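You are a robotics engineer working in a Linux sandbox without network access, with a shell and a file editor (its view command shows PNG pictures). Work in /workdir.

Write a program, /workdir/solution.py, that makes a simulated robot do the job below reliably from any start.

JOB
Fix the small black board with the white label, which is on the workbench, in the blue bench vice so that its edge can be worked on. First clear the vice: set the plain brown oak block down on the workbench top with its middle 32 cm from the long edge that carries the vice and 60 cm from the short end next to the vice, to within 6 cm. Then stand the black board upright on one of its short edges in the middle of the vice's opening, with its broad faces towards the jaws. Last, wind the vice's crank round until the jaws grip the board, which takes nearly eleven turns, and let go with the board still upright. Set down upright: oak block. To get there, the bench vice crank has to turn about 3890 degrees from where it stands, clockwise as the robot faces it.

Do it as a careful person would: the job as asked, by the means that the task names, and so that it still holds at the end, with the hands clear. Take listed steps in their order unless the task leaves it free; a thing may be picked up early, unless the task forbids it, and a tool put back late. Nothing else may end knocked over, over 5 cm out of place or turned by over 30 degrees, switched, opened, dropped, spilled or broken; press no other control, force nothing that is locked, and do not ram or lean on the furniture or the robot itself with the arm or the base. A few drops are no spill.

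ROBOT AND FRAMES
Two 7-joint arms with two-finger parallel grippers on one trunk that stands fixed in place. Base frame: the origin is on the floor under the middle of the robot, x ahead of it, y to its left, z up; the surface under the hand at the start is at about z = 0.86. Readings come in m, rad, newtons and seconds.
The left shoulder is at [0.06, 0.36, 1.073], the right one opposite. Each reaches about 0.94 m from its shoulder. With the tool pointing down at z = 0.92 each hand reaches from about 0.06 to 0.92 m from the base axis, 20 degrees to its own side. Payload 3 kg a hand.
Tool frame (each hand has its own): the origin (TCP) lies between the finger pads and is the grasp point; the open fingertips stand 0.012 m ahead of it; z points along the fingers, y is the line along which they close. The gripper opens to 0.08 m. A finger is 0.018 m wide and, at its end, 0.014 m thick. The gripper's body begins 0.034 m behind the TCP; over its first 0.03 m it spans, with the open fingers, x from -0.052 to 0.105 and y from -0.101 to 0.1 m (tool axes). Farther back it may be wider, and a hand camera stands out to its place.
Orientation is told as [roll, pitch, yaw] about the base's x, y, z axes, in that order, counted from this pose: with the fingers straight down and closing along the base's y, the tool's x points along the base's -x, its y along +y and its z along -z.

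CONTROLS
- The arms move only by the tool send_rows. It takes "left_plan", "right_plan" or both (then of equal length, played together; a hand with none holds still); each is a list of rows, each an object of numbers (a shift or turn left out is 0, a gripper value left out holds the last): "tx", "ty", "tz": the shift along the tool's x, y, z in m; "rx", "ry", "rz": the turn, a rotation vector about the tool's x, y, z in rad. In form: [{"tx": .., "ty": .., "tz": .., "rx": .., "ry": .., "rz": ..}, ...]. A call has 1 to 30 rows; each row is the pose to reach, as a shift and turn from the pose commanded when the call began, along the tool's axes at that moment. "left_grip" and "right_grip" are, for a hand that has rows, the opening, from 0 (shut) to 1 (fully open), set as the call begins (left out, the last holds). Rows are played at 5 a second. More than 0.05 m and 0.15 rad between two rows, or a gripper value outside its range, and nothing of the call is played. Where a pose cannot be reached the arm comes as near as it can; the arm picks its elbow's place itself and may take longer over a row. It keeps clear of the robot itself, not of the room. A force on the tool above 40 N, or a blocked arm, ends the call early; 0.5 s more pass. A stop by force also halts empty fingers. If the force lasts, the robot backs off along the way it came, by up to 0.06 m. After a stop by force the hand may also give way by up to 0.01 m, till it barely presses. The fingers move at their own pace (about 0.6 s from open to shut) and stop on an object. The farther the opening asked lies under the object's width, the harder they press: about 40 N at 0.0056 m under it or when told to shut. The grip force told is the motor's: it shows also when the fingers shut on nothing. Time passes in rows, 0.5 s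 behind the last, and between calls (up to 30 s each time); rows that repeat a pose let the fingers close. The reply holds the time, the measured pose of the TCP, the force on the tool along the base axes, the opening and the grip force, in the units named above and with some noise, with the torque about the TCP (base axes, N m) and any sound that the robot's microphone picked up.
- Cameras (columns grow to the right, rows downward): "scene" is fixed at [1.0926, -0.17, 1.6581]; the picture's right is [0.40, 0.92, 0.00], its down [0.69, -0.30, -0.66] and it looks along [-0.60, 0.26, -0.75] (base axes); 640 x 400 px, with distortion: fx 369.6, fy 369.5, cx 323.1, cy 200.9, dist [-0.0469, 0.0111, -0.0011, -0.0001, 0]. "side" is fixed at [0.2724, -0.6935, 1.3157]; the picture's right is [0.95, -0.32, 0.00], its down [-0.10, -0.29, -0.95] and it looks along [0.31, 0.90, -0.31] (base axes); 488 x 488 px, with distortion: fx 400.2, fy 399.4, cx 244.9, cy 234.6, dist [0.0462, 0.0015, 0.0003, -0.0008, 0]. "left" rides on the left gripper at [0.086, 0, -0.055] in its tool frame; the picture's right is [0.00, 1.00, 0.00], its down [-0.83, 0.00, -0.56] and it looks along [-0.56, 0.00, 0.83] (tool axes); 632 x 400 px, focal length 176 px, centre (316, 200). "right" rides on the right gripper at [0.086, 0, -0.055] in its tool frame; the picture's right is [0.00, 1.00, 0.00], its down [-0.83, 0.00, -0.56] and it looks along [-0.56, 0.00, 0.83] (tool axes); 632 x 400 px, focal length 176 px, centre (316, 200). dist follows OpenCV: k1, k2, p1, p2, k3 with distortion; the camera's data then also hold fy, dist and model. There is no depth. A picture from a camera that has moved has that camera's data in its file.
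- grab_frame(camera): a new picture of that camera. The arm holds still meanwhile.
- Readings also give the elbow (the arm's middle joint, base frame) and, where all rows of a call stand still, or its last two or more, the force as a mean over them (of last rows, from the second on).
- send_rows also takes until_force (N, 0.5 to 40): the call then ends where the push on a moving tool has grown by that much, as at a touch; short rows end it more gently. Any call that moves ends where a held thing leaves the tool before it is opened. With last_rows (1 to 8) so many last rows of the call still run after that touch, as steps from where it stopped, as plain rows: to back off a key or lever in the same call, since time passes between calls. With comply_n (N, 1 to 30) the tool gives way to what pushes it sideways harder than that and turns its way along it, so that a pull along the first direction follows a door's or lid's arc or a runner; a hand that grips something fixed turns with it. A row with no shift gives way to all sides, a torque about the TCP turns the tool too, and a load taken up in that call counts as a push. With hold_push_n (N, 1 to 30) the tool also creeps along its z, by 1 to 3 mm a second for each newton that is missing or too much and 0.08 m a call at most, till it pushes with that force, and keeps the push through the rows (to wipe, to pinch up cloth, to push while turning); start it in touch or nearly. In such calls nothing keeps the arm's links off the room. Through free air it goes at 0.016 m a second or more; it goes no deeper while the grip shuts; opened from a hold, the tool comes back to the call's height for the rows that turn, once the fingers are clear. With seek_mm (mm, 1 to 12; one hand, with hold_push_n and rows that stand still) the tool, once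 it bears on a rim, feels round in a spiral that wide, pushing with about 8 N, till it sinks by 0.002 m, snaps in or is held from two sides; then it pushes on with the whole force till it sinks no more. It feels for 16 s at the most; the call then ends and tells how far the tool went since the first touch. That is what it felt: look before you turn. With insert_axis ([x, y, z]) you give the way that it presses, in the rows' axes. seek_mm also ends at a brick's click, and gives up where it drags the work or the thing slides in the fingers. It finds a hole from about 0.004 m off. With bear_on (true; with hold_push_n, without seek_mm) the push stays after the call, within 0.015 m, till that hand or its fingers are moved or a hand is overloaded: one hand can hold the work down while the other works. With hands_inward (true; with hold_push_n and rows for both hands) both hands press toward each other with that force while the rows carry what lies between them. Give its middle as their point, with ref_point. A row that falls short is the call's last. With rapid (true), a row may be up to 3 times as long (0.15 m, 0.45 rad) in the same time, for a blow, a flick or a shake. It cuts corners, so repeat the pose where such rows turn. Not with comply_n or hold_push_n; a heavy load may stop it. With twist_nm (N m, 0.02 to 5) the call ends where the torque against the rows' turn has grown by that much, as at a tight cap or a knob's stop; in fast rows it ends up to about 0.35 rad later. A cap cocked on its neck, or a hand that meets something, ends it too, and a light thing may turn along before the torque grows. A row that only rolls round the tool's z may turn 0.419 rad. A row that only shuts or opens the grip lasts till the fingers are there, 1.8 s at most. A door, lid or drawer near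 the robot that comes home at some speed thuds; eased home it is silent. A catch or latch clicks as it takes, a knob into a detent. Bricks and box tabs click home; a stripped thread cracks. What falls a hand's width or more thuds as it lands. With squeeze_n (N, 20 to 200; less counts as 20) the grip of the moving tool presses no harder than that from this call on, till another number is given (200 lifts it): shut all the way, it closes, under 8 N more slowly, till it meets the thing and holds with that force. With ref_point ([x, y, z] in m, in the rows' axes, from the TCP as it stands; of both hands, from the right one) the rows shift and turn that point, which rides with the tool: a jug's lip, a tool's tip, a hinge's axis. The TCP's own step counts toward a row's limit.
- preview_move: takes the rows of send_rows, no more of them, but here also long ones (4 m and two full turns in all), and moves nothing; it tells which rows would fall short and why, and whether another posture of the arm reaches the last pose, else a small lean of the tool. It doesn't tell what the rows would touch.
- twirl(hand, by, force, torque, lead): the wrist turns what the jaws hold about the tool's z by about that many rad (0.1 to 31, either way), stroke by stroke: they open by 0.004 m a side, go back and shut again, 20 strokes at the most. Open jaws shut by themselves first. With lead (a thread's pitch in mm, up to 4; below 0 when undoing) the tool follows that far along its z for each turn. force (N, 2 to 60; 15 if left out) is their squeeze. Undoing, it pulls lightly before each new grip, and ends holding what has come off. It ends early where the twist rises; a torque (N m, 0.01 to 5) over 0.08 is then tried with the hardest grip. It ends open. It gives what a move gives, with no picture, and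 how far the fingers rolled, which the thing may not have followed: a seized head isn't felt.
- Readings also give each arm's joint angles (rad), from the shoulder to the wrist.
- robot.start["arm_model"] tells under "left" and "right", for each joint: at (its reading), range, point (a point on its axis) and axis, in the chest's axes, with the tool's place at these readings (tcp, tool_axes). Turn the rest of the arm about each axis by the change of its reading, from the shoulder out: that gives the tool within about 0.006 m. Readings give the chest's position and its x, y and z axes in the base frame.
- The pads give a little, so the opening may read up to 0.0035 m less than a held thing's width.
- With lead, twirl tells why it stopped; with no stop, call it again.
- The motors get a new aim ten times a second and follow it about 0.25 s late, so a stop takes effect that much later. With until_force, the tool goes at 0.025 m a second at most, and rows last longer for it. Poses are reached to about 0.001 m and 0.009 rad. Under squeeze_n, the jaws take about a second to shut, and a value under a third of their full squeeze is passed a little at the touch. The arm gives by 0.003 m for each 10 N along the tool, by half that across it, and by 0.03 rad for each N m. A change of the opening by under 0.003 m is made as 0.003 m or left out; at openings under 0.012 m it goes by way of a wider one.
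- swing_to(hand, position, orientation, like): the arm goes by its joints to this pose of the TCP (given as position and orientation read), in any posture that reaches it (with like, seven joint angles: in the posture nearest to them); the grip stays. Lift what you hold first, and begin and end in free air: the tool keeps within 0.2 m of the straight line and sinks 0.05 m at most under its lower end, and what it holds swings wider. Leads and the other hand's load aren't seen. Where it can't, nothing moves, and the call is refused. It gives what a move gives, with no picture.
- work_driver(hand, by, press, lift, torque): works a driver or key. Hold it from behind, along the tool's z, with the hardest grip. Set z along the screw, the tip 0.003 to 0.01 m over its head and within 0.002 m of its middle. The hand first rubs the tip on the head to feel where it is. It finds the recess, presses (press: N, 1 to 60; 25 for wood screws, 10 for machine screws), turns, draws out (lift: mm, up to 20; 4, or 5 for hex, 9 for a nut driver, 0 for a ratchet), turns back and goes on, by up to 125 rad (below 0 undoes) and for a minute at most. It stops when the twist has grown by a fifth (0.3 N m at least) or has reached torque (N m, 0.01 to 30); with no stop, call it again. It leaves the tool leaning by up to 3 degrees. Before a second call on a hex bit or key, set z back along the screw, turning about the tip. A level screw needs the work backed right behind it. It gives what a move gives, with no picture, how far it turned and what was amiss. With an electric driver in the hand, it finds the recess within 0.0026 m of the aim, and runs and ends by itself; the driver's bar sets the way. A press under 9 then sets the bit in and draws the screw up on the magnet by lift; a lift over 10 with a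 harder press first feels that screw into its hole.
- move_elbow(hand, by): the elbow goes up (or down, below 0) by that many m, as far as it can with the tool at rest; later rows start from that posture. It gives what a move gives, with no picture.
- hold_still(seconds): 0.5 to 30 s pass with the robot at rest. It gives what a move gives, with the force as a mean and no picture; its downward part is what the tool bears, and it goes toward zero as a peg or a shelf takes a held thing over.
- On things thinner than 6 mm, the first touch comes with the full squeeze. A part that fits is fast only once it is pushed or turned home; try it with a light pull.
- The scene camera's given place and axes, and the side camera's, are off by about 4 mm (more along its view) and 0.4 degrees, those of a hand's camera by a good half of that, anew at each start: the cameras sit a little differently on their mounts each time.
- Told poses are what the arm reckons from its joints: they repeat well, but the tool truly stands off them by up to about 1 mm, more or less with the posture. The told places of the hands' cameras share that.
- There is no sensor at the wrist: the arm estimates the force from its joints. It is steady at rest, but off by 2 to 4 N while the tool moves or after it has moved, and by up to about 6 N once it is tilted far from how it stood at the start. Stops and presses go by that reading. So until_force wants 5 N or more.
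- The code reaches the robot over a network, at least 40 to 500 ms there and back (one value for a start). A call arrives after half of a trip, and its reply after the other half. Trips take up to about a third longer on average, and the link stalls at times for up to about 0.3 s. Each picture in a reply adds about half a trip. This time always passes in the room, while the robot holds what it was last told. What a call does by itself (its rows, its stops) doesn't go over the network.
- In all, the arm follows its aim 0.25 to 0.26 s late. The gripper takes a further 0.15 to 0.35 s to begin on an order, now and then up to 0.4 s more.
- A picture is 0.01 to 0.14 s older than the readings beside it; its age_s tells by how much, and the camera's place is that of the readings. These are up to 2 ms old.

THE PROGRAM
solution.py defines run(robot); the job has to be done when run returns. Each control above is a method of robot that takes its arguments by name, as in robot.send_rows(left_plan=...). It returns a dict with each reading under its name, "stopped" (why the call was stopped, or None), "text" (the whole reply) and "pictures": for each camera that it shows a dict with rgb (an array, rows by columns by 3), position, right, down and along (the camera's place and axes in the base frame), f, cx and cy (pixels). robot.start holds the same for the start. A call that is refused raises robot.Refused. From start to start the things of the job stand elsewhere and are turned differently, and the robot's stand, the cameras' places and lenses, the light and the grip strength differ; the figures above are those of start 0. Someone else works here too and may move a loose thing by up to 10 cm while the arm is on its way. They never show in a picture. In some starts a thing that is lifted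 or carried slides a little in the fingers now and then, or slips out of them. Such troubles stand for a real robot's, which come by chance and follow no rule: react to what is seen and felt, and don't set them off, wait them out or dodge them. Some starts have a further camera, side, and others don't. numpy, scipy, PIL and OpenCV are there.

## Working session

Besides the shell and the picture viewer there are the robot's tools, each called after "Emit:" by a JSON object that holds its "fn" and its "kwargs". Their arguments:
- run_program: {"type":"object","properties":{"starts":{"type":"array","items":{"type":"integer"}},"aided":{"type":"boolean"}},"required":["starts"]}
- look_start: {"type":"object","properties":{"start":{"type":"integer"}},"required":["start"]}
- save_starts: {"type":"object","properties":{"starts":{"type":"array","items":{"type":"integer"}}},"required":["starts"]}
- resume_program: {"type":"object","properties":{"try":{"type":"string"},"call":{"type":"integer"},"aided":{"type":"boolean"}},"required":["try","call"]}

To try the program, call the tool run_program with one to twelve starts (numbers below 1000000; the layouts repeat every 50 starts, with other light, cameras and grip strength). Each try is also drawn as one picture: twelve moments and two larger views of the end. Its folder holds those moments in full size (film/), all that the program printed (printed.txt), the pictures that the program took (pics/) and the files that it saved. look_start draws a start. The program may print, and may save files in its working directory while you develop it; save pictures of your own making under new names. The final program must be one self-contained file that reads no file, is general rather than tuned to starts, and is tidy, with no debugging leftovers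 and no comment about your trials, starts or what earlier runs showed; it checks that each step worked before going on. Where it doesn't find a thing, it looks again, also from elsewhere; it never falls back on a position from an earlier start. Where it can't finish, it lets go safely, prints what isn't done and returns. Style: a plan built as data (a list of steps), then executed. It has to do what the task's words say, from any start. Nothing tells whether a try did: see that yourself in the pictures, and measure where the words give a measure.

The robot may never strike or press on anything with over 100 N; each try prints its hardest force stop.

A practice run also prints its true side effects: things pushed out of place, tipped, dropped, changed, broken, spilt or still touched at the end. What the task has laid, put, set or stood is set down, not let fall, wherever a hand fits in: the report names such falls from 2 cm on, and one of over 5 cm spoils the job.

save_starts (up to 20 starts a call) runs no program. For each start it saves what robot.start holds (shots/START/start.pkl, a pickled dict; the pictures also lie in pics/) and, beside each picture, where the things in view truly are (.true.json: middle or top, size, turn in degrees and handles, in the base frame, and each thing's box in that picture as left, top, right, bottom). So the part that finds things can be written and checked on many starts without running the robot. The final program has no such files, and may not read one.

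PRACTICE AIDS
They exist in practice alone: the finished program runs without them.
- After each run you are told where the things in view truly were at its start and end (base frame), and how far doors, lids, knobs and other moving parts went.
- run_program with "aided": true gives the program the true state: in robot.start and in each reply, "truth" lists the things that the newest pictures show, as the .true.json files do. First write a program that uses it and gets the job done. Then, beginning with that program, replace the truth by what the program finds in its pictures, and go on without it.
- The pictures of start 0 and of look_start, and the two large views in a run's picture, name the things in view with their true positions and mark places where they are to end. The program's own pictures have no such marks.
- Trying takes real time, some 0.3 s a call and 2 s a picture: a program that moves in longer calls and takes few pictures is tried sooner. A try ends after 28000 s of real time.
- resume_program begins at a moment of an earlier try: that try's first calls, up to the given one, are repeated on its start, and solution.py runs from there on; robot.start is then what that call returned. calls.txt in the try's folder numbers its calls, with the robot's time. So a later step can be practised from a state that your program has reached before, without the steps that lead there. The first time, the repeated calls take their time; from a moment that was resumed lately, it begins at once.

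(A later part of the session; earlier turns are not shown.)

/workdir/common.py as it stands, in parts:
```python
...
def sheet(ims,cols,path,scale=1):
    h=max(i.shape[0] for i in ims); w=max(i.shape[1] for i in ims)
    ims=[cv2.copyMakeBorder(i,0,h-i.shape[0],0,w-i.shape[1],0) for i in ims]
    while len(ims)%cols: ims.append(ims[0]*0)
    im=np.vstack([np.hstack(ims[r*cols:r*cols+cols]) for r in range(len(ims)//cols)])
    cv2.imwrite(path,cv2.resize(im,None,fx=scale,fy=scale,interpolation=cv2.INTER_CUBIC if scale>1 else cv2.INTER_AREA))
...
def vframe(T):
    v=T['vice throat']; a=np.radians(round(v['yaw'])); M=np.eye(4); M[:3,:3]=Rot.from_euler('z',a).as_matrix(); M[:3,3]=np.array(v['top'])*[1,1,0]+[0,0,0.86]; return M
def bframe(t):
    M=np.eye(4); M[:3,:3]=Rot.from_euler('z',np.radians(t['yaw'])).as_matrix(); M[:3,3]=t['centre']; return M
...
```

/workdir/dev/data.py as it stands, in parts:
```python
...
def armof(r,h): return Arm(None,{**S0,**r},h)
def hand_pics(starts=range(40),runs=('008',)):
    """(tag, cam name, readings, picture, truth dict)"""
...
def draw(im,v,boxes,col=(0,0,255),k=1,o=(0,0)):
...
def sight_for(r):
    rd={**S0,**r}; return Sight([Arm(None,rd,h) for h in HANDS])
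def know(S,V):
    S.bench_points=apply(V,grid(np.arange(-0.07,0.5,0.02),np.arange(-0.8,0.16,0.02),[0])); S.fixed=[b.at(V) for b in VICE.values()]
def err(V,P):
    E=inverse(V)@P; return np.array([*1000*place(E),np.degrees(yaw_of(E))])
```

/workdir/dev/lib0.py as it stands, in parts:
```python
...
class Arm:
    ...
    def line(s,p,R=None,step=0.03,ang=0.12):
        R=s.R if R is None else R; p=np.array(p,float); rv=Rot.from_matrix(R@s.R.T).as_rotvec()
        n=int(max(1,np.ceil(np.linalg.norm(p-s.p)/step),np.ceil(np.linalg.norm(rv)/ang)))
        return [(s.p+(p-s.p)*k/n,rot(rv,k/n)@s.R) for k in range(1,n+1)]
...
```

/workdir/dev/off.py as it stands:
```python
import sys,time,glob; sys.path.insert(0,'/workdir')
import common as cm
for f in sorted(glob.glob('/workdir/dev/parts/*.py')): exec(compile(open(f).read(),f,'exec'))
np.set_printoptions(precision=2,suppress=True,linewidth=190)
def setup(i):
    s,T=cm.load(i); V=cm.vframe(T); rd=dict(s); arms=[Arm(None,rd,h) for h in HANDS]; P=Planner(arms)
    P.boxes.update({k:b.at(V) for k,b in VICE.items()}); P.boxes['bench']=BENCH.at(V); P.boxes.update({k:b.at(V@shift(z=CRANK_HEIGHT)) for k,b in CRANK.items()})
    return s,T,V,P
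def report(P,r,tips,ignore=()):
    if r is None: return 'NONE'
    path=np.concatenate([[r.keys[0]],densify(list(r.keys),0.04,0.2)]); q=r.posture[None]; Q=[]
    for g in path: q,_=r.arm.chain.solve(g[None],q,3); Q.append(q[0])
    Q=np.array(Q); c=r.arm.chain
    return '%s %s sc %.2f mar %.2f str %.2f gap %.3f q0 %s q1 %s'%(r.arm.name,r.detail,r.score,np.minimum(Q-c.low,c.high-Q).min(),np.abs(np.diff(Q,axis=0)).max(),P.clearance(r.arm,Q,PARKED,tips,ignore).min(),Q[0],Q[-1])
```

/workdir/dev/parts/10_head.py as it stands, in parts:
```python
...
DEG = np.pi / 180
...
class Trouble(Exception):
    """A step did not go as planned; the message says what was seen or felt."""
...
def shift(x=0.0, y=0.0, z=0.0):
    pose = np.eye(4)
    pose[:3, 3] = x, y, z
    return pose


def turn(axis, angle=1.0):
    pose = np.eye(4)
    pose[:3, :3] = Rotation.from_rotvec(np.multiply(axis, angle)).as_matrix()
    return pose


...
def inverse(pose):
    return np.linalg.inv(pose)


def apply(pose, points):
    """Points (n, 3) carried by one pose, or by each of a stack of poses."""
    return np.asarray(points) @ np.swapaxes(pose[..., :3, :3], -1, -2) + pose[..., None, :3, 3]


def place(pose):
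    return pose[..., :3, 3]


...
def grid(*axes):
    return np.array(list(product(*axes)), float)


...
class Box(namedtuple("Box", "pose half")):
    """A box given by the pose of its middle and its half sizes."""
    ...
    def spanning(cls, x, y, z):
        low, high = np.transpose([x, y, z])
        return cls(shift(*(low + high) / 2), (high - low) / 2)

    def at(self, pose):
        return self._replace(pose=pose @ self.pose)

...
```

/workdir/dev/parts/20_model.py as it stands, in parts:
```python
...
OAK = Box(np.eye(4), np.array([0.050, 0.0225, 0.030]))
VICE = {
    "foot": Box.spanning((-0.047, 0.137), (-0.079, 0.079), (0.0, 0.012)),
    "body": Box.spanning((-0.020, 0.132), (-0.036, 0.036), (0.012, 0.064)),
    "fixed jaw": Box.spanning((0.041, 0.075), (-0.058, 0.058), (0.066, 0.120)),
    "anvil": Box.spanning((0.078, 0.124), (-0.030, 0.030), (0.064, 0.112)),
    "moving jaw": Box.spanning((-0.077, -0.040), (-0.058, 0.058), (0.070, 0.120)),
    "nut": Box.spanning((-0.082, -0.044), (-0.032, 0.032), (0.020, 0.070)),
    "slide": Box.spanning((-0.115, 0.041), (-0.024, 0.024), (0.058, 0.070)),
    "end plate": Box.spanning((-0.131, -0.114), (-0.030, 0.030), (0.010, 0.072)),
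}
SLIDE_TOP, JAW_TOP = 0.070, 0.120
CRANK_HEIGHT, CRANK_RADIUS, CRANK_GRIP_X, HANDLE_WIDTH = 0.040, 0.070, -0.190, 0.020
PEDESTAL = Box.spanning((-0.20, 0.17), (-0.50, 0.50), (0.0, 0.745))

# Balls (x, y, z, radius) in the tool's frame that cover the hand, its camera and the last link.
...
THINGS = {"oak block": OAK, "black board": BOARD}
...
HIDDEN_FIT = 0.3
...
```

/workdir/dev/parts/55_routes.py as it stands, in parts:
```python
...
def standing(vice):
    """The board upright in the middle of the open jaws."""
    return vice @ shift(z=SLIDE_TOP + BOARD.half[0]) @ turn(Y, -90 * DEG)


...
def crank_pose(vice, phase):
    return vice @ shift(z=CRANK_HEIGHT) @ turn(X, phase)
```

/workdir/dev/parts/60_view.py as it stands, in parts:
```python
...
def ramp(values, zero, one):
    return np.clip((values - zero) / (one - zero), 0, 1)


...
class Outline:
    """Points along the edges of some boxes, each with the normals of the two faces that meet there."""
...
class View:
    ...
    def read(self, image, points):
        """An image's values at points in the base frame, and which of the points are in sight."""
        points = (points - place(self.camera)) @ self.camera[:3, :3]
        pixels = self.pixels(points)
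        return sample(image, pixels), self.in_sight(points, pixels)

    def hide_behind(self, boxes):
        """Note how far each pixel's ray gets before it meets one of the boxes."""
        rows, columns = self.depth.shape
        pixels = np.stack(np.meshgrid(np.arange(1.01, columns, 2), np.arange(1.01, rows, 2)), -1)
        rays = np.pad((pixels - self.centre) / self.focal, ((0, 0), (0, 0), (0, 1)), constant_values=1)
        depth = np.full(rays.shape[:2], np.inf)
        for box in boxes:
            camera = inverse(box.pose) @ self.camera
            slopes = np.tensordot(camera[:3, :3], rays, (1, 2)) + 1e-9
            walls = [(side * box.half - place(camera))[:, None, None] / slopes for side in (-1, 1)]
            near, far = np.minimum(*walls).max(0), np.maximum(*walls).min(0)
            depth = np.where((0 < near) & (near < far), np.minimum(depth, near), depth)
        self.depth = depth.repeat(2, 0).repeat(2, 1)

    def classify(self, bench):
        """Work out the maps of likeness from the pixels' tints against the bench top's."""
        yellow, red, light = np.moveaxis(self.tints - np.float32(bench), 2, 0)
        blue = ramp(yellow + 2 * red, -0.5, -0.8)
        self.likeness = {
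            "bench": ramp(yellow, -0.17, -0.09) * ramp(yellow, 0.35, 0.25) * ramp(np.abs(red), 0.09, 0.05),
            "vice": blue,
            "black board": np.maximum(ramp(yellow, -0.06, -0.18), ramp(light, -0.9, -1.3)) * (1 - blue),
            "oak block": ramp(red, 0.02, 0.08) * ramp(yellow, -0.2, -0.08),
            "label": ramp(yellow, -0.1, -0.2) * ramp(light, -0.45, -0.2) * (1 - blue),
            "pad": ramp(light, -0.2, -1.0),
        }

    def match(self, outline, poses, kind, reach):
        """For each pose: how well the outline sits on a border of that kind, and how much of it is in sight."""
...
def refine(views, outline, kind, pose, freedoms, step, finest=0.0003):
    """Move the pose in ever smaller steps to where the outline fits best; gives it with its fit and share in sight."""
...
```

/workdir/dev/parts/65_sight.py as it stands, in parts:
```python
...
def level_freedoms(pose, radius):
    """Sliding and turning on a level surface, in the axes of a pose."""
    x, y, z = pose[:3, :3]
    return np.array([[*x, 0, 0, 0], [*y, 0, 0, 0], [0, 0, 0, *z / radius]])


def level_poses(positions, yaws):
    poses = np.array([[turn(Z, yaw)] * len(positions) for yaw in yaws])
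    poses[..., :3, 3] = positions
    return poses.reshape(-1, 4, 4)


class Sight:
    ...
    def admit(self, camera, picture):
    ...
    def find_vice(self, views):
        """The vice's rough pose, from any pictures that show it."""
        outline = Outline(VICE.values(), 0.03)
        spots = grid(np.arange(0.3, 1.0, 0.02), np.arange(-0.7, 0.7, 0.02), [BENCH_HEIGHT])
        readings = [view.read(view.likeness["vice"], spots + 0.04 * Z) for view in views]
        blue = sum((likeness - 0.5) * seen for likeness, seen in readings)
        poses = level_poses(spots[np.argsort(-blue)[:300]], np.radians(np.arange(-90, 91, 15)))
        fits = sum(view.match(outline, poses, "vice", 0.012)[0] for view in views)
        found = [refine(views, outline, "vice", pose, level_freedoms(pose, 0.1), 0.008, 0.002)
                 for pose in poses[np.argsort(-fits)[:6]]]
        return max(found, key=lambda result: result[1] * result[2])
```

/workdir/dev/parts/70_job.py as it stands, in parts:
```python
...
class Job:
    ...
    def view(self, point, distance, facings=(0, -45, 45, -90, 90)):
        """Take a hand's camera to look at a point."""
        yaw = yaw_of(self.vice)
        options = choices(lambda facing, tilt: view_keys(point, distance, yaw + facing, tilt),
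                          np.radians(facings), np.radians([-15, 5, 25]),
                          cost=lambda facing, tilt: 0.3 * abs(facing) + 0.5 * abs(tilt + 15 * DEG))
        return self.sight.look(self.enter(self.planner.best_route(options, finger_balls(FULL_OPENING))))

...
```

View /workdir/v/a.png

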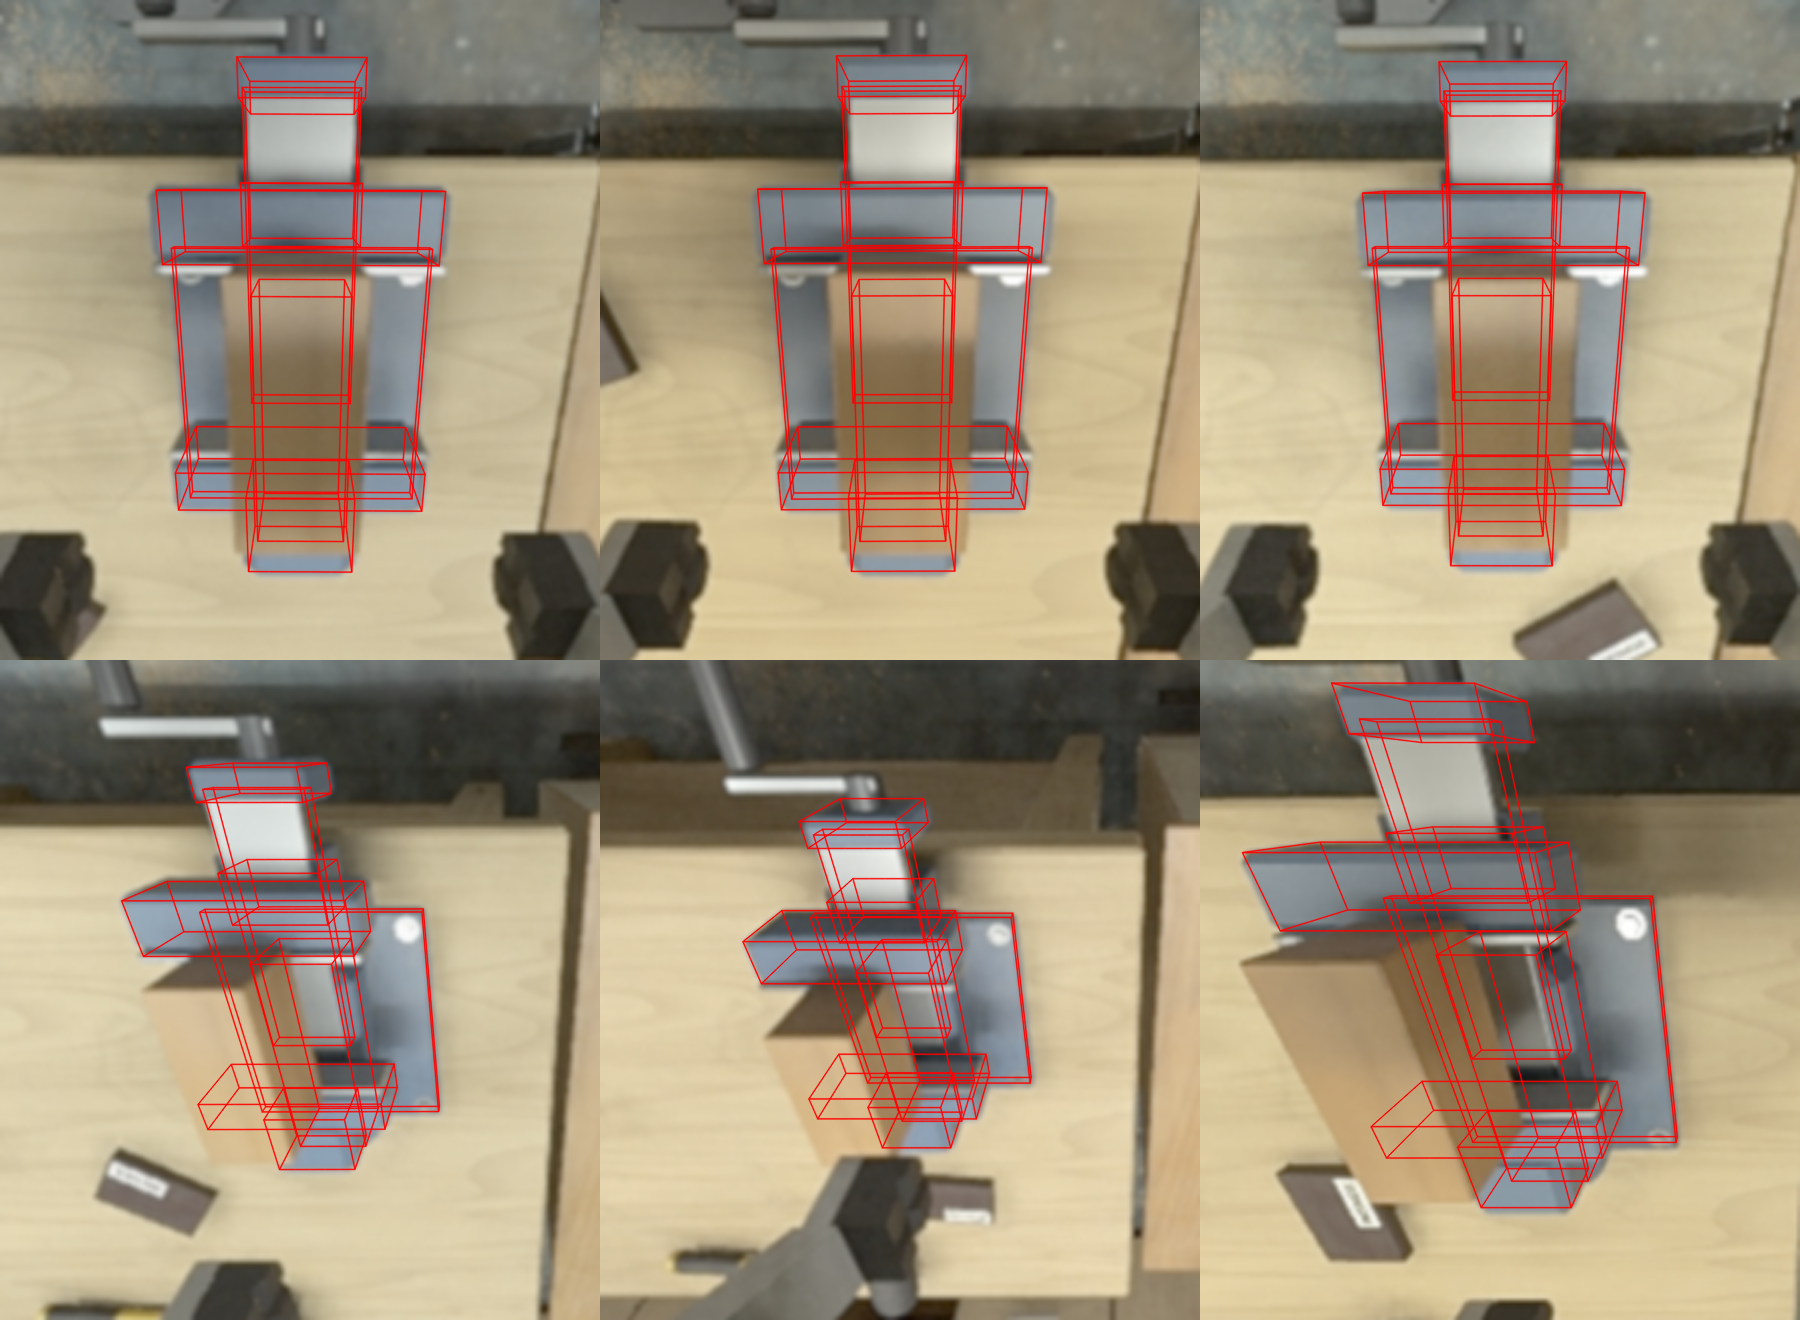

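```bash
cd /workdir && python - <<'E'
import re
p='dev/parts/20_model.py'; s=open(p).read()
a=s.index('VICE = {'); b=s.index('SLIDE_TOP, JAW_TOP')
s=s[:a]+'''VICE = {
    "foot": Box.spanning((-0.040, 0.135), (-0.079, 0.079), (0.0, 0.012)),
    "body": Box.spanning((-0.021, 0.129), (-0.034, 0.034), (0.012, 0.064)),
    "fixed jaw": Box.spanning((0.046, 0.072), (-0.058, 0.058), (0.069, 0.120)),
    "fixed liner": Box.spanning((0.0405, 0.046), (-0.058, 0.058), (0.080, 0.120)),
    "anvil": Box.spanning((0.074, 0.120), (-0.028, 0.028), (0.065, 0.105)),
    "moving jaw": Box.spanning((-0.073, -0.045), (-0.057, 0.057), (0.074, 0.120)),
    "moving liner": Box.spanning((-0.045, -0.0405), (-0.058, 0.058), (0.080, 0.120)),
    "nut": Box.spanning((-0.078, -0.045), (-0.031, 0.031), (0.020, 0.070)),
    "slide": Box.spanning((-0.112, 0.041), (-0.024, 0.024), (0.055, 0.070)),
    "end plate": Box.spanning((-0.128, -0.112), (-0.029, 0.029), (0.014, 0.072)),
}
BLUE_PARTS = ("foot", "fixed jaw", "anvil", "moving jaw", "end plate")
'''+s[b:]
open(p,'w').write(s)
p='dev/parts/65_sight.py'; s=open(p).read()
s=s.replace('outline = Outline(VICE.values(), 0.03)','outline = Outline([VICE[name] for name in BLUE_PARTS], 0.025)')
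open(p,'w').write(s)
E
cat > dev/t_vfine.py <<'E'
import sys; sys.path.insert(0,'dev')
from data import *
O=Outline([VICE[n] for n in BLUE_PARTS],0.006); rng=np.random.default_rng(0); R=[]; ims=[]
for tag,h,r,p,T in hand_pics():
    V=cm.vframe(T); a=armof(r,h)
    if a.opening<0.079 or np.linalg.norm(p['position']-place(V))>0.5: continue
    if '/' in tag and '02_' not in tag: continue
    V0=V@shift(*rng.normal(size=2)*0.006)@turn(Z,rng.normal()*0.03)
    S=sight_for(r); know(S,V0); S.fixed=[]
    v=S.admit(h,p)
    P,fit,seen=refine([v],O,'vice',V0,level_freedoms(V0,0.1),0.005)
    e=err(V,P); R.append(e)
    if '/' in tag or np.abs(e[:2]).max()>2.5: print(tag,e,'%.2f %.2f'%(fit,seen))
    if '/' in tag:
        ys=np.arange(-0.7,0.4,0.002); t,seen=v.read(v.tints,apply(P,grid(ys,np.arange(-0.07,0.12,0.01),[0])[:,[1,0,2]]))
        t=np.median((t-S.bench_tints[h]).reshape(len(ys),-1,3),1); im=np.full((300,1100,3),255,np.uint8)
        for c,col,k in ((0,(0,180,180),300),(1,(0,0,255),600),(2,(0,0,0),100)): cv2.polylines(im,[np.c_[np.arange(len(ys))*2,150-k*t[:,c]].astype(np.int32)],False,col)
        cv2.line(im,(880,0),(880,300),(0,255,0)); cv2.line(im,(0,150),(1100,150),(0,255,0)); cv2.line(im,(0,126),(1100,126),(200,200,255)); ims.append(im)
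R=np.array(R); print(len(R),R.mean(0),R.std(0)); cm.sheet(ims,2,'v/a.png',0.8)
E
time python dev/t_vfine.py
```

```text
s1l [ 1.07 -2.58  0.   -0.01] 0.39 0.98
s8r [ 1.14  5.33  0.   -0.77] 0.37 0.83
s24l [-0.71 -2.83  0.    0.44] 0.43 1.00
s30l [ 3.   -0.39  0.    0.35] 0.45 0.92
008_0/02_left_view [-1.27 -0.35  0.   -0.17] 0.34 1.00
008_14/02_right_view [ 0.22  0.4   0.   -0.47] 0.33 1.00
008_30/02_left_view [ 0.11  0.06  0.   -0.02] 0.36 1.00
008_7/02_left_view [ 1.18 -0.56  0.   -0.22] 0.31 1.00
008_8/02_left_view [-2.44  0.75  0.   -0.17] 0.31 1.00
008_9/02_right_view [-2.01  0.6   0.   -0.32] 0.28 1.00
44 [ 0.32  0.1   0.   -0.09] [1.19 1.24 0.   0.33]
real	0m7.977s
user	0m15.028s
sys	0m0.149s
```

View /workdir/v/a.png

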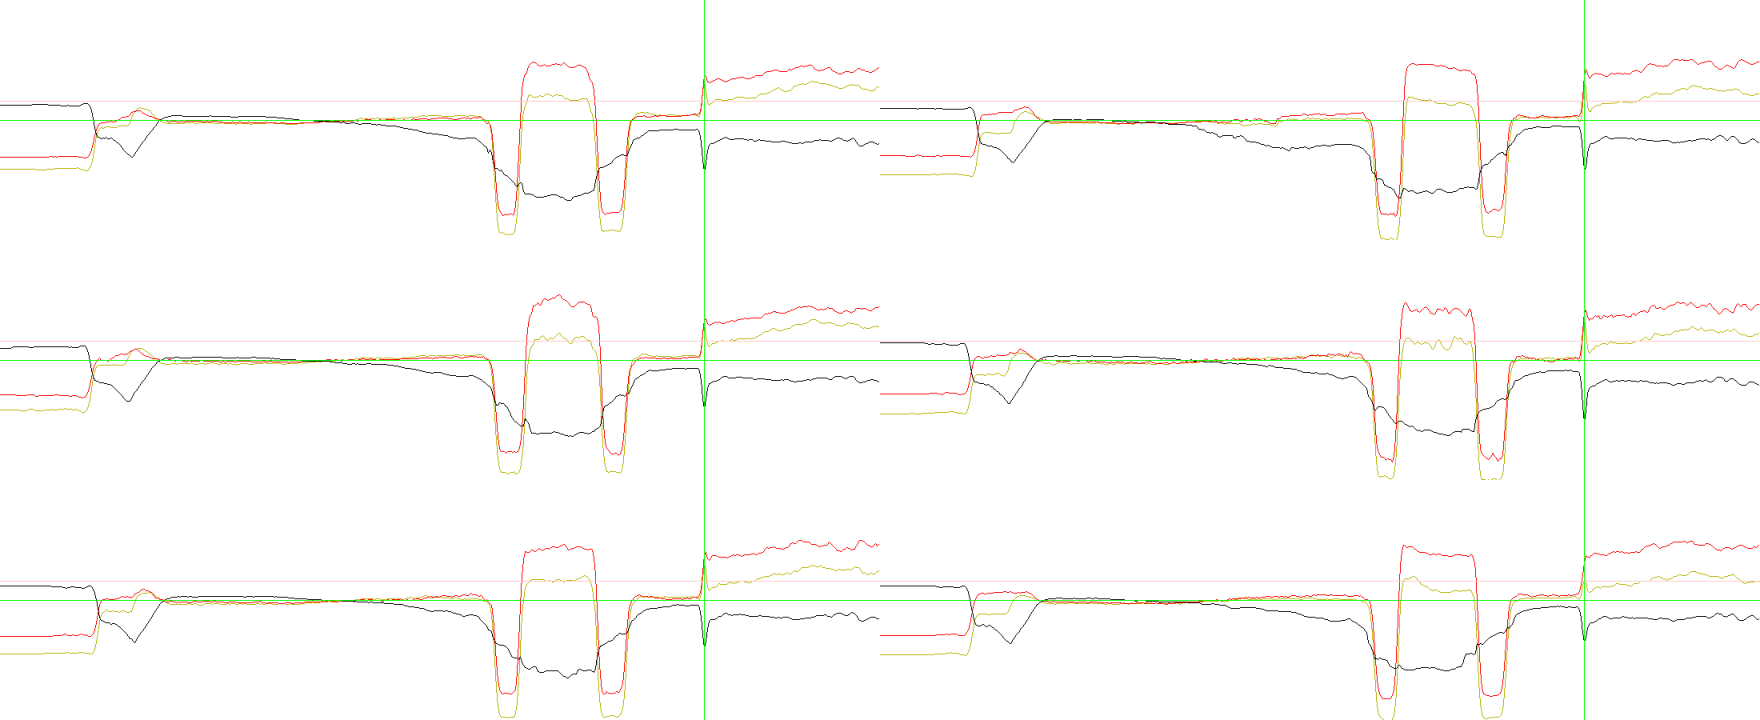

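```bash
cd /workdir && cat >> dev/parts/20_model.py <<'E'
CRANK_BAR = Box.spanning((-0.151, -0.143), (-0.078, 0.010), (-0.008, 0.008))
CRANK_HANDLE = Box.spanning((-0.214, -0.153), (-0.079, -0.061), (-0.009, 0.009))
BENCH_CELLS = np.arange(-0.08, 0.53, 0.01), np.arange(-0.85, 0.17, 0.01)
SURE_FIT, FAIR_FIT = 0.6, 0.45
E
cat >> dev/parts/65_sight.py <<'E'

    def settle(self, vice):
        self.bench_points = apply(vice, grid(*BENCH_CELLS, [0]))
        self.fixed = [box.at(vice) for box in VICE.values()]

    def measure_vice(self, view, vice):
        view.hide_behind(view.hand)
        outline = Outline([VICE[name] for name in BLUE_PARTS], 0.006)
        vice, fit, seen = refine([view], outline, "vice", vice, level_freedoms(vice, 0.1), 0.007)
        if fit < 0.2 or seen < 0.7:
            raise Trouble("the vice does not show clearly from close by")
        self.settle(vice)
        view.hide_behind(view.hand + self.fixed)
        return vice

    @staticmethod
    def bench_reach(view, frame, first, strip):
        """How far the bench top's colour goes on along a frame's x, judged over a strip of its y."""
        distances = np.arange(first, 0.5, 0.002)
        tints, seen = view.read(view.tints, apply(frame, grid(distances, strip, [0])).reshape(len(distances), -1, 3))
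        shown = seen.sum(1) >= 3
        profile = np.array([np.median(row[mask], 0) for row, mask in zip(tints[shown], seen[shown])]).reshape(-1, 3)
        yellow, red, _ = (profile - view.bench).T
        beyond = ndimage.median_filter((np.abs(red) > 0.045) | (yellow < -0.15), 15, mode="nearest")
        return distances[shown][beyond.argmax()] if beyond.any() and not beyond[0] else np.inf

    def measure_bench(self, view, vice):
        """The long edge's x and the near short end's y, in the vice's frame."""
        edge = self.bench_reach(view, vice @ turn(Z, np.pi), 0.02, [*np.arange(0.1, 0.3, 0.02), *np.arange(-0.16, -0.1, 0.02)])
        ends = [side * self.bench_reach(view, vice @ turn(Z, side * 90 * DEG), 0.11, -side * np.arange(-0.06, 0.2, 0.01))
                for side in (-1, 1)]
        end = min(ends, key=abs)
        if not np.isfinite([edge, end]).all():
            raise Trouble("the bench's edges do not show")
        return -edge, end

    def crank_phase(self, views, vice):
        outline, phases = Outline([CRANK_BAR, CRANK_HANDLE], 0.006), np.radians(np.arange(-180, 180, 2))
        poses = np.array([crank_pose(vice, phase) for phase in phases])
        fits = sum(view.match(outline, poses, "steel", reach)[0] for view in views for reach in (0.002, 0.004))
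        return phases[ndimage.uniform_filter1d(fits, 3, mode="wrap").argmax()]

    def resting_poses(self, thing, view, vice):
        """Ways for a thing to rest on the bench or on the vice that have its colour in their middle."""
        box, poses = THINGS[thing], []
        surfaces = [(grid(*BENCH_CELLS), 0.0), (grid(*[np.arange(-0.07, 0.08, 0.01)] * 2), JAW_TOP),
                    (grid(np.arange(-0.03, 0.04, 0.01), np.arange(-0.05, 0.06, 0.01)), SLIDE_TOP)]
        for (cells, height), lie in product(surfaces, (np.eye(4), turn(X, 90 * DEG), turn(Y, -90 * DEG))):
            spots = apply(vice, np.pad(cells, ((0, 0), (0, 1)), constant_values=height + np.abs(lie[2, :3]) @ box.half))
            likeness, seen = view.read(view.likeness[thing], spots[:, None] + grid(*[(-0.007, 0.007)] * 3))
            poses.append(level_poses(spots[(likeness * seen).mean(1) > 0.45], np.radians(np.arange(0, 180, 12))) @ lie)
        return np.concatenate(poses)

    def find(self, thing, view, vice, last, others):
        """A loose thing's pose as this picture shows it, else None. Others are boxes that may hide it."""
        view.hide_behind(view.hand + self.fixed + others)
        box = THINGS[thing]
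        fine, coarse = Outline([box], 0.005), Outline([box], 0.02)

        def fitted(pose):
            pose, fit, seen = refine([view], fine, thing, pose, level_freedoms(pose, 0.05), 0.005)
            likeness, inside = view.read(view.likeness[thing], apply(pose, view.facing(box, pose)))
            return fit * ramp(seen, 0.3, 0.6) * ramp((likeness * inside).sum() / max(inside.sum(), 1), 0.4, 0.8), pose

        found = [] if last is None else [fitted(last)]
        if not found or found[0][0] < SURE_FIT:
            poses = self.resting_poses(thing, view, vice)
            fit, seen = np.hstack([view.match(coarse, part, thing, 0.007) for part in np.array_split(poses, 1 + len(poses) // 5000)]) if len(poses) else np.zeros((2, 0))
            rank = fit + HIDDEN_FIT * (1 - seen) - (seen < 0.4)
            for _ in range(min(8, len(poses))):
                best = poses[rank.argmax()]
                found.append(fitted(best))
                rank[(np.linalg.norm(place(poses) - place(best), axis=1) < 0.03) & (np.abs(poses[:, 2, 3] - best[2, 3]) < 1e-4)] = -2
        self.found = sorted(found, key=lambda result: -result[0])
        return self.found[0][1] if found and self.found[0][0] > FAIR_FIT else None
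E
python - <<'E'
p='/workdir/dev/parts/60_view.py'; s=open(p).read()
s=s.replace('''        yellow, red, light = np.moveaxis(self.tints - np.float32(bench), 2, 0)
''','''        self.bench = bench
        yellow, red, light = np.moveaxis(self.tints - np.float32(bench), 2, 0)
''')
s=s.replace('''            "pad": ramp''','''            "steel": ramp(light, -2.0, 0.0),
            "pad": ramp''')
s=s.replace('''    def hide_behind(''','''    def facing(self, box, pose):
        """Points on those faces of a box that are turned to the camera, in the box's frame."""
        eye = place(inverse(pose) @ self.camera)
        points = grid(*[(-1, -0.7, -0.25, 0.25, 0.7, 1)] * 3)
        on_face = np.abs(points) == 1
        return box.half * points[(on_face.sum(1) == 1) & (on_face & (points * eye > box.half)).any(1)]

    def hide_behind(''')
open(p,'w').write(s)
E
cat >> dev/data.py <<'E'
NAMES = {"oak block": "oak block for the vice", "black board": "finish sample"}
def know(S,V): S.settle(V)
E
cat > dev/t_find.py <<'E'
import sys; sys.path.insert(0,'dev')
from data import *
thing=sys.argv[1]; other=[t for t in THINGS if t!=thing][0]; ims=[]; E=[]; F=[]
starts=range(40) if 's' in sys.argv[2] else []; runs=sys.argv[3:]
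for tag,h,r,p,T in hand_pics(starts,runs):
    V=cm.vframe(T); a=armof(r,h)
    if a.opening<0.079: continue
    S=sight_for(r); know(S,V); v=S.admit(h,p); t=T[NAMES[thing]]; t0=time.time()
    P=S.find(thing,v,V,None,[THINGS[other].at(cm.bframe(T[NAMES[other]]))]); dt=time.time()-t0
    B=cm.bframe(t)@turn(Y,-t['tilt']*DEG) if t['tilt']<80 else shift(*t['centre'])@shift(*-place(standing(V)))@standing(V)
    fit,seen=[x[0] for x in v.match(Outline([THINGS[thing]],0.005),B[None],thing,0.002)]
    dist=np.linalg.norm(place(B)-p['position'])
    near=[s for s,Q in S.found if np.linalg.norm(place(Q)-place(B))<0.012]; far=[s for s,Q in S.found if np.linalg.norm(place(Q)-place(B))>0.012]
    e=err(B,P) if P is not None else None
    if e is not None: e[3]=(e[3]+90)%180-90
    wrong=e is not None and (np.abs(e[:3]).max()>12 or abs(e[3])>8)
    if e is not None and not wrong: E.append([*e,dist]); F.append([max(near),max(far+[0])])
    if wrong or (e is None and seen>0.6) or (near and max(near)-max(far+[0])<0.05 and seen>0.6):
        print(tag,'d %.2f seen %.2f'%(dist,seen),e,'near %.2f far %.2f'%(max(near+[0]),max(far+[0])),'%.1fs'%dt)
        im=draw(cm.bgr(p),v,[THINGS[thing].at(B)],(0,255,0))
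        if S.found: draw(im,v,[THINGS[thing].at(S.found[0][1])])
        cv2.putText(im,tag,(5,390),0,0.7,(0,255,0),2); ims.append(im)
E=np.array(E); F=np.array(F); print(len(E),'fits',np.percentile(F[:,0],[0,10,50,90]),'rivals',np.percentile(F[:,1],[50,90,100]))
for lo,hi in ((0,0.22),(0.22,0.45),(0.45,2)):
    m=(E[:,4]>lo)&(E[:,4]<=hi)
    if m.any(): print(lo,hi,m.sum(),'rms',np.sqrt((E[m,:4]**2).mean(0)),'max',np.abs(E[m,:4]).max(0))
if ims: cm.sheet(ims[:12],3,'v/a.png' if 'board' in thing else 'v/b.png',1)
E
(time python dev/t_find.py "black board" s 008 > /tmp/a.txt 2>&1 & time python dev/t_find.py "oak block" s 008 > /tmp/b.txt 2>&1; wait); cat /tmp/a.txt /tmp/b.txt
```

```text
s0l d 0.64 seen 0.89 [393.33 146.55   0.   -55.49] near 0.11 far 0.54 0.6s
s0r d 0.59 seen 1.00 [-162.27   99.67   27.    -60.27] near 0.09 far 0.62 0.6s
Traceback (most recent call last):
  File "/workdir/dev/t_find.py", line 9, in <module>
    P=S.find(thing,v,V,None,[THINGS[other].at(cm.bframe(T[NAMES[other]]))]); dt=time.time()-t0
  File "/workdir/dev/parts/65_sight.py", line 138, in find
    poses = self.resting_poses(thing, view, vice)
  File "/workdir/dev/parts/65_sight.py", line 122, in resting_poses
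    poses.append(level_poses(spots[(likeness * seen).mean(1) > 0.45], np.radians(np.arange(0, 180, 12))) @ lie)
                 ~~~~~~~~~~~^^^^^^^^^^^^^^^^^^^^^^^^^^^^^^^^^^^^^^^^^^^^^^^^^^^^^^^^^^^^^^^^^^^^^^^^^^^^
  File "/workdir/dev/parts/65_sight.py", line 14, in level_poses
    poses[..., :3, 3] = positions
    ~~~~~^^^^^^^^^^^^
IndexError: index 3 is out of bounds for axis 1 with size 0
s0r d 0.46 seen 1.00 None near 0.41 far 0.37 0.8s
s2r d 0.44 seen 1.00 [ 0.39  2.99  0.   -1.82] near 0.47 far 0.46 0.5s
s6r d 0.39 seen 1.00 None near 0.41 far 0.40 0.6s
s7r d 0.42 seen 1.00 None near 0.44 far 0.43 0.6s
Traceback (most recent call last):
  File "/workdir/dev/t_find.py", line 9, in <module>
    P=S.find(thing,v,V,None,[THINGS[other].at(cm.bframe(T[NAMES[other]]))]); dt=time.time()-t0
  File "/workdir/dev/parts/65_sight.py", line 138, in find
    poses = self.resting_poses(thing, view, vice)
  File "/workdir/dev/parts/65_sight.py", line 122, in resting_poses
    poses.append(level_poses(spots[(likeness * seen).mean(1) > 0.45], np.radians(np.arange(0, 180, 12))) @ lie)
                 ~~~~~~~~~~~^^^^^^^^^^^^^^^^^^^^^^^^^^^^^^^^^^^^^^^^^^^^^^^^^^^^^^^^^^^^^^^^^^^^^^^^^^^^
  File "/workdir/dev/parts/65_sight.py", line 14, in level_poses
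    poses[..., :3, 3] = positions
    ~~~~~^^^^^^^^^^^^
IndexError: index 3 is out of bounds for axis 1 with size 0
real	0m2.644s
user	0m2.326s
sys	0m0.083s

real	0m12.137s
user	0m20.233s
sys	0m0.594s
```

```bash
cd /workdir && python - <<'E'
p='/workdir/dev/parts/65_sight.py'; s=open(p).read()
s=s.replace('''    poses = np.array([[turn(Z, yaw)] * len(positions) for yaw in yaws])
''','''    poses = np.repeat([[turn(Z, yaw)] for yaw in yaws], len(positions), 1)
''')
open(p,'w').write(s)
E
export OMP_NUM_THREADS=1 OPENBLAS_NUM_THREADS=1; (python dev/t_find.py "black board" s 008 > /tmp/a.txt 2>&1 & python dev/t_find.py "oak block" s 008 > /tmp/b.txt 2>&1; wait); wc -l /tmp/a.txt /tmp/b.txt; head -14 /tmp/a.txt; tail -22 /tmp/a.txt;  tail -14 /tmp/b.txt
```

```text
  106 /tmp/a.txt
   32 /tmp/b.txt
  138 total
s0l d 0.64 seen 0.89 [393.33 146.55   0.   -55.49] near 0.11 far 0.54 0.4s
s0r d 0.59 seen 1.00 [-162.27   99.67   27.    -60.27] near 0.09 far 0.62 0.4s
s1l d 0.66 seen 0.08 [  81.13 -210.3    27.     84.85] near 0.00 far 0.59 0.5s
s1r d 0.50 seen 1.00 [ 0.59 -0.58  0.   -0.03] near 0.52 far 0.50 0.4s
s2l d 0.68 seen 0.54 [-609.98 -213.93   42.    -84.25] near 0.29 far 0.59 0.4s
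s2r d 0.65 seen 1.00 [ -83.58 -118.95   27.    -89.82] near 0.13 far 0.58 0.4s
s3l d 0.63 seen 0.34 [474.36  18.56   0.   -77.45] near 0.00 far 0.68 0.5s
s4r d 0.49 seen 1.00 [-170.47   20.51   27.     -4.9 ] near 0.13 far 0.54 0.5s
s5l d 0.67 seen 1.00 [199.31 276.27   0.   -46.  ] near 0.17 far 0.56 0.4s
s5r d 0.38 seen 1.00 [-154.92  419.87   42.    -40.07] near 0.35 far 0.53 0.5s
s6l d 0.67 seen 0.35 [-31.38 600.49   0.    25.2 ] near 0.00 far 0.66 0.5s
s6r d 0.59 seen 1.00 [-154.4   -51.18   27.     20.28] near 0.20 far 0.57 0.4s
s7l d 0.69 seen 0.19 [-109.96 -568.22    0.     78.18] near 0.00 far 0.56 0.4s
s7r d 0.61 seen 1.00 [  33.53 -133.     27.    -39.79] near 0.40 far 0.56 0.4s
008_30/04_right_confirm d 0.46 seen 0.64 [-711.6   285.06    0.    -89.45] near 0.00 far 0.70 0.4s
008_30/05_right_move_oak d 0.54 seen 0.11 [-710.1   269.72    0.    -81.45] near 0.00 far 0.69 0.5s
008_30/06_left_confirm d 0.17 seen 1.00 None near 0.23 far 0.34 0.3s
008_30/07_left_slide_board d 0.21 seen 1.00 [-217.83  326.74    0.     55.94] near 0.00 far 0.51 0.3s
008_30/17_right_stand_board d 0.16 seen 0.70 [0.   1.31 0.19 0.  ] near 0.68 far 0.66 0.8s
008_7/04_right_confirm d 0.51 seen 1.00 None near 0.33 far 0.36 0.4s
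008_7/05_right_move_oak d 0.39 seen 1.00 [ 4.47  0.58  0.   -0.21] near 0.66 far 0.65 0.5s
008_7/06_left_confirm d 0.18 seen 1.00 [-116.39 -587.95    0.    -74.87] near 0.60 far 0.67 0.6s
008_7/07_left_slide_board d 0.18 seen 1.00 [  65.51 -247.59    0.    -62.61] near 0.34 far 0.60 0.5s
008_7/13_right_stand_board d 0.16 seen 0.70 [ 0.   -0.02 -3.5   0.  ] near 0.67 far 0.64 0.9s
008_8/02_left_view d 0.70 seen 0.58 [ 223.14 -153.44    0.    -67.88] near 0.53 far 0.55 0.3s
008_8/03_left_view d 0.47 seen 0.99 [168.82 163.28   0.   -29.63] near 0.13 far 0.50 0.5s
008_8/08_right_confirm d 0.17 seen 1.00 None near 0.14 far 0.43 0.4s
008_8/09_right_slide_board d 0.19 seen 1.00 None near 0.13 far 0.40 0.4s
008_9/02_right_view d 0.58 seen 0.00 [-265.6  -324.78    0.    -18.06] near 0.00 far 0.71 0.4s
008_9/03_right_view d 0.37 seen 1.00 [-13.    27.18  42.    88.21] near 0.09 far 0.58 0.5s
008_9/04_right_confirm d 0.56 seen 0.00 [-276.89 -318.94    0.    -21.72] near 0.00 far 0.65 0.4s
008_9/05_right_move_oak d 0.30 seen 1.00 [ -68.72 -226.26   27.     27.57] near 0.41 far 0.69 0.4s
51 fits [0.47 0.6  0.69 0.77] rivals [0.46 0.61 0.66]
0 0.22 30 rms [0.86 0.74 0.76 0.42] max [2.7  1.43 3.5  0.9 ]
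0.22 0.45 10 rms [1.91 1.33 0.   0.56] max [4.47 2.8  0.   1.27]
0.45 2 11 rms [2.49 2.47 0.   0.68] max [5.75 4.1  0.   1.93]
s31r d 0.43 seen 0.79 None near 0.40 far 0.39 0.7s
s32r d 0.37 seen 1.00 None near 0.41 far 0.35 0.7s
s33r d 0.45 seen 1.00 [  65.    165.   -127.5    -0.79] near 0.35 far 0.49 0.6s
s34r d 0.42 seen 1.00 [-1.12 12.21 -7.5   1.86] near 0.54 far 0.56 0.5s
s35r d 0.47 seen 1.00 None near 0.41 far 0.45 0.6s
008_0/02_left_view d 0.20 seen 1.00 [ 3.31 -0.69  0.    0.  ] near 0.64 far 0.61 0.3s
008_14/02_right_view d 0.20 seen 1.00 [ 4.02 -0.07  0.    0.08] near 0.66 far 0.62 0.3s
008_14/10_right_confirm d 0.27 seen 0.00 [ 12.83 602.62   0.   -81.75] near 0.00 far 0.53 0.3s
008_7/06_left_confirm d 0.35 seen 0.43 [ 35.1  -29.71  -7.5  -71.39] near 0.22 far 0.62 0.4s
008_8/02_left_view d 0.20 seen 1.00 [2.88 0.39 0.   0.  ] near 0.65 far 0.62 0.3s
93 fits [0.46 0.52 0.73 0.81] rivals [0.5  0.63 0.75]
0 0.22 24 rms [2.11 0.68 0.   0.34] max [5.39 1.44 0.   0.74]
0.22 0.45 55 rms [2.34 2.6  1.75 1.16] max [11.02 10.81  7.5   3.68]
0.45 2 14 rms [2.3  4.21 2.   2.51] max [ 4.26 10.98  7.5   6.46]
```

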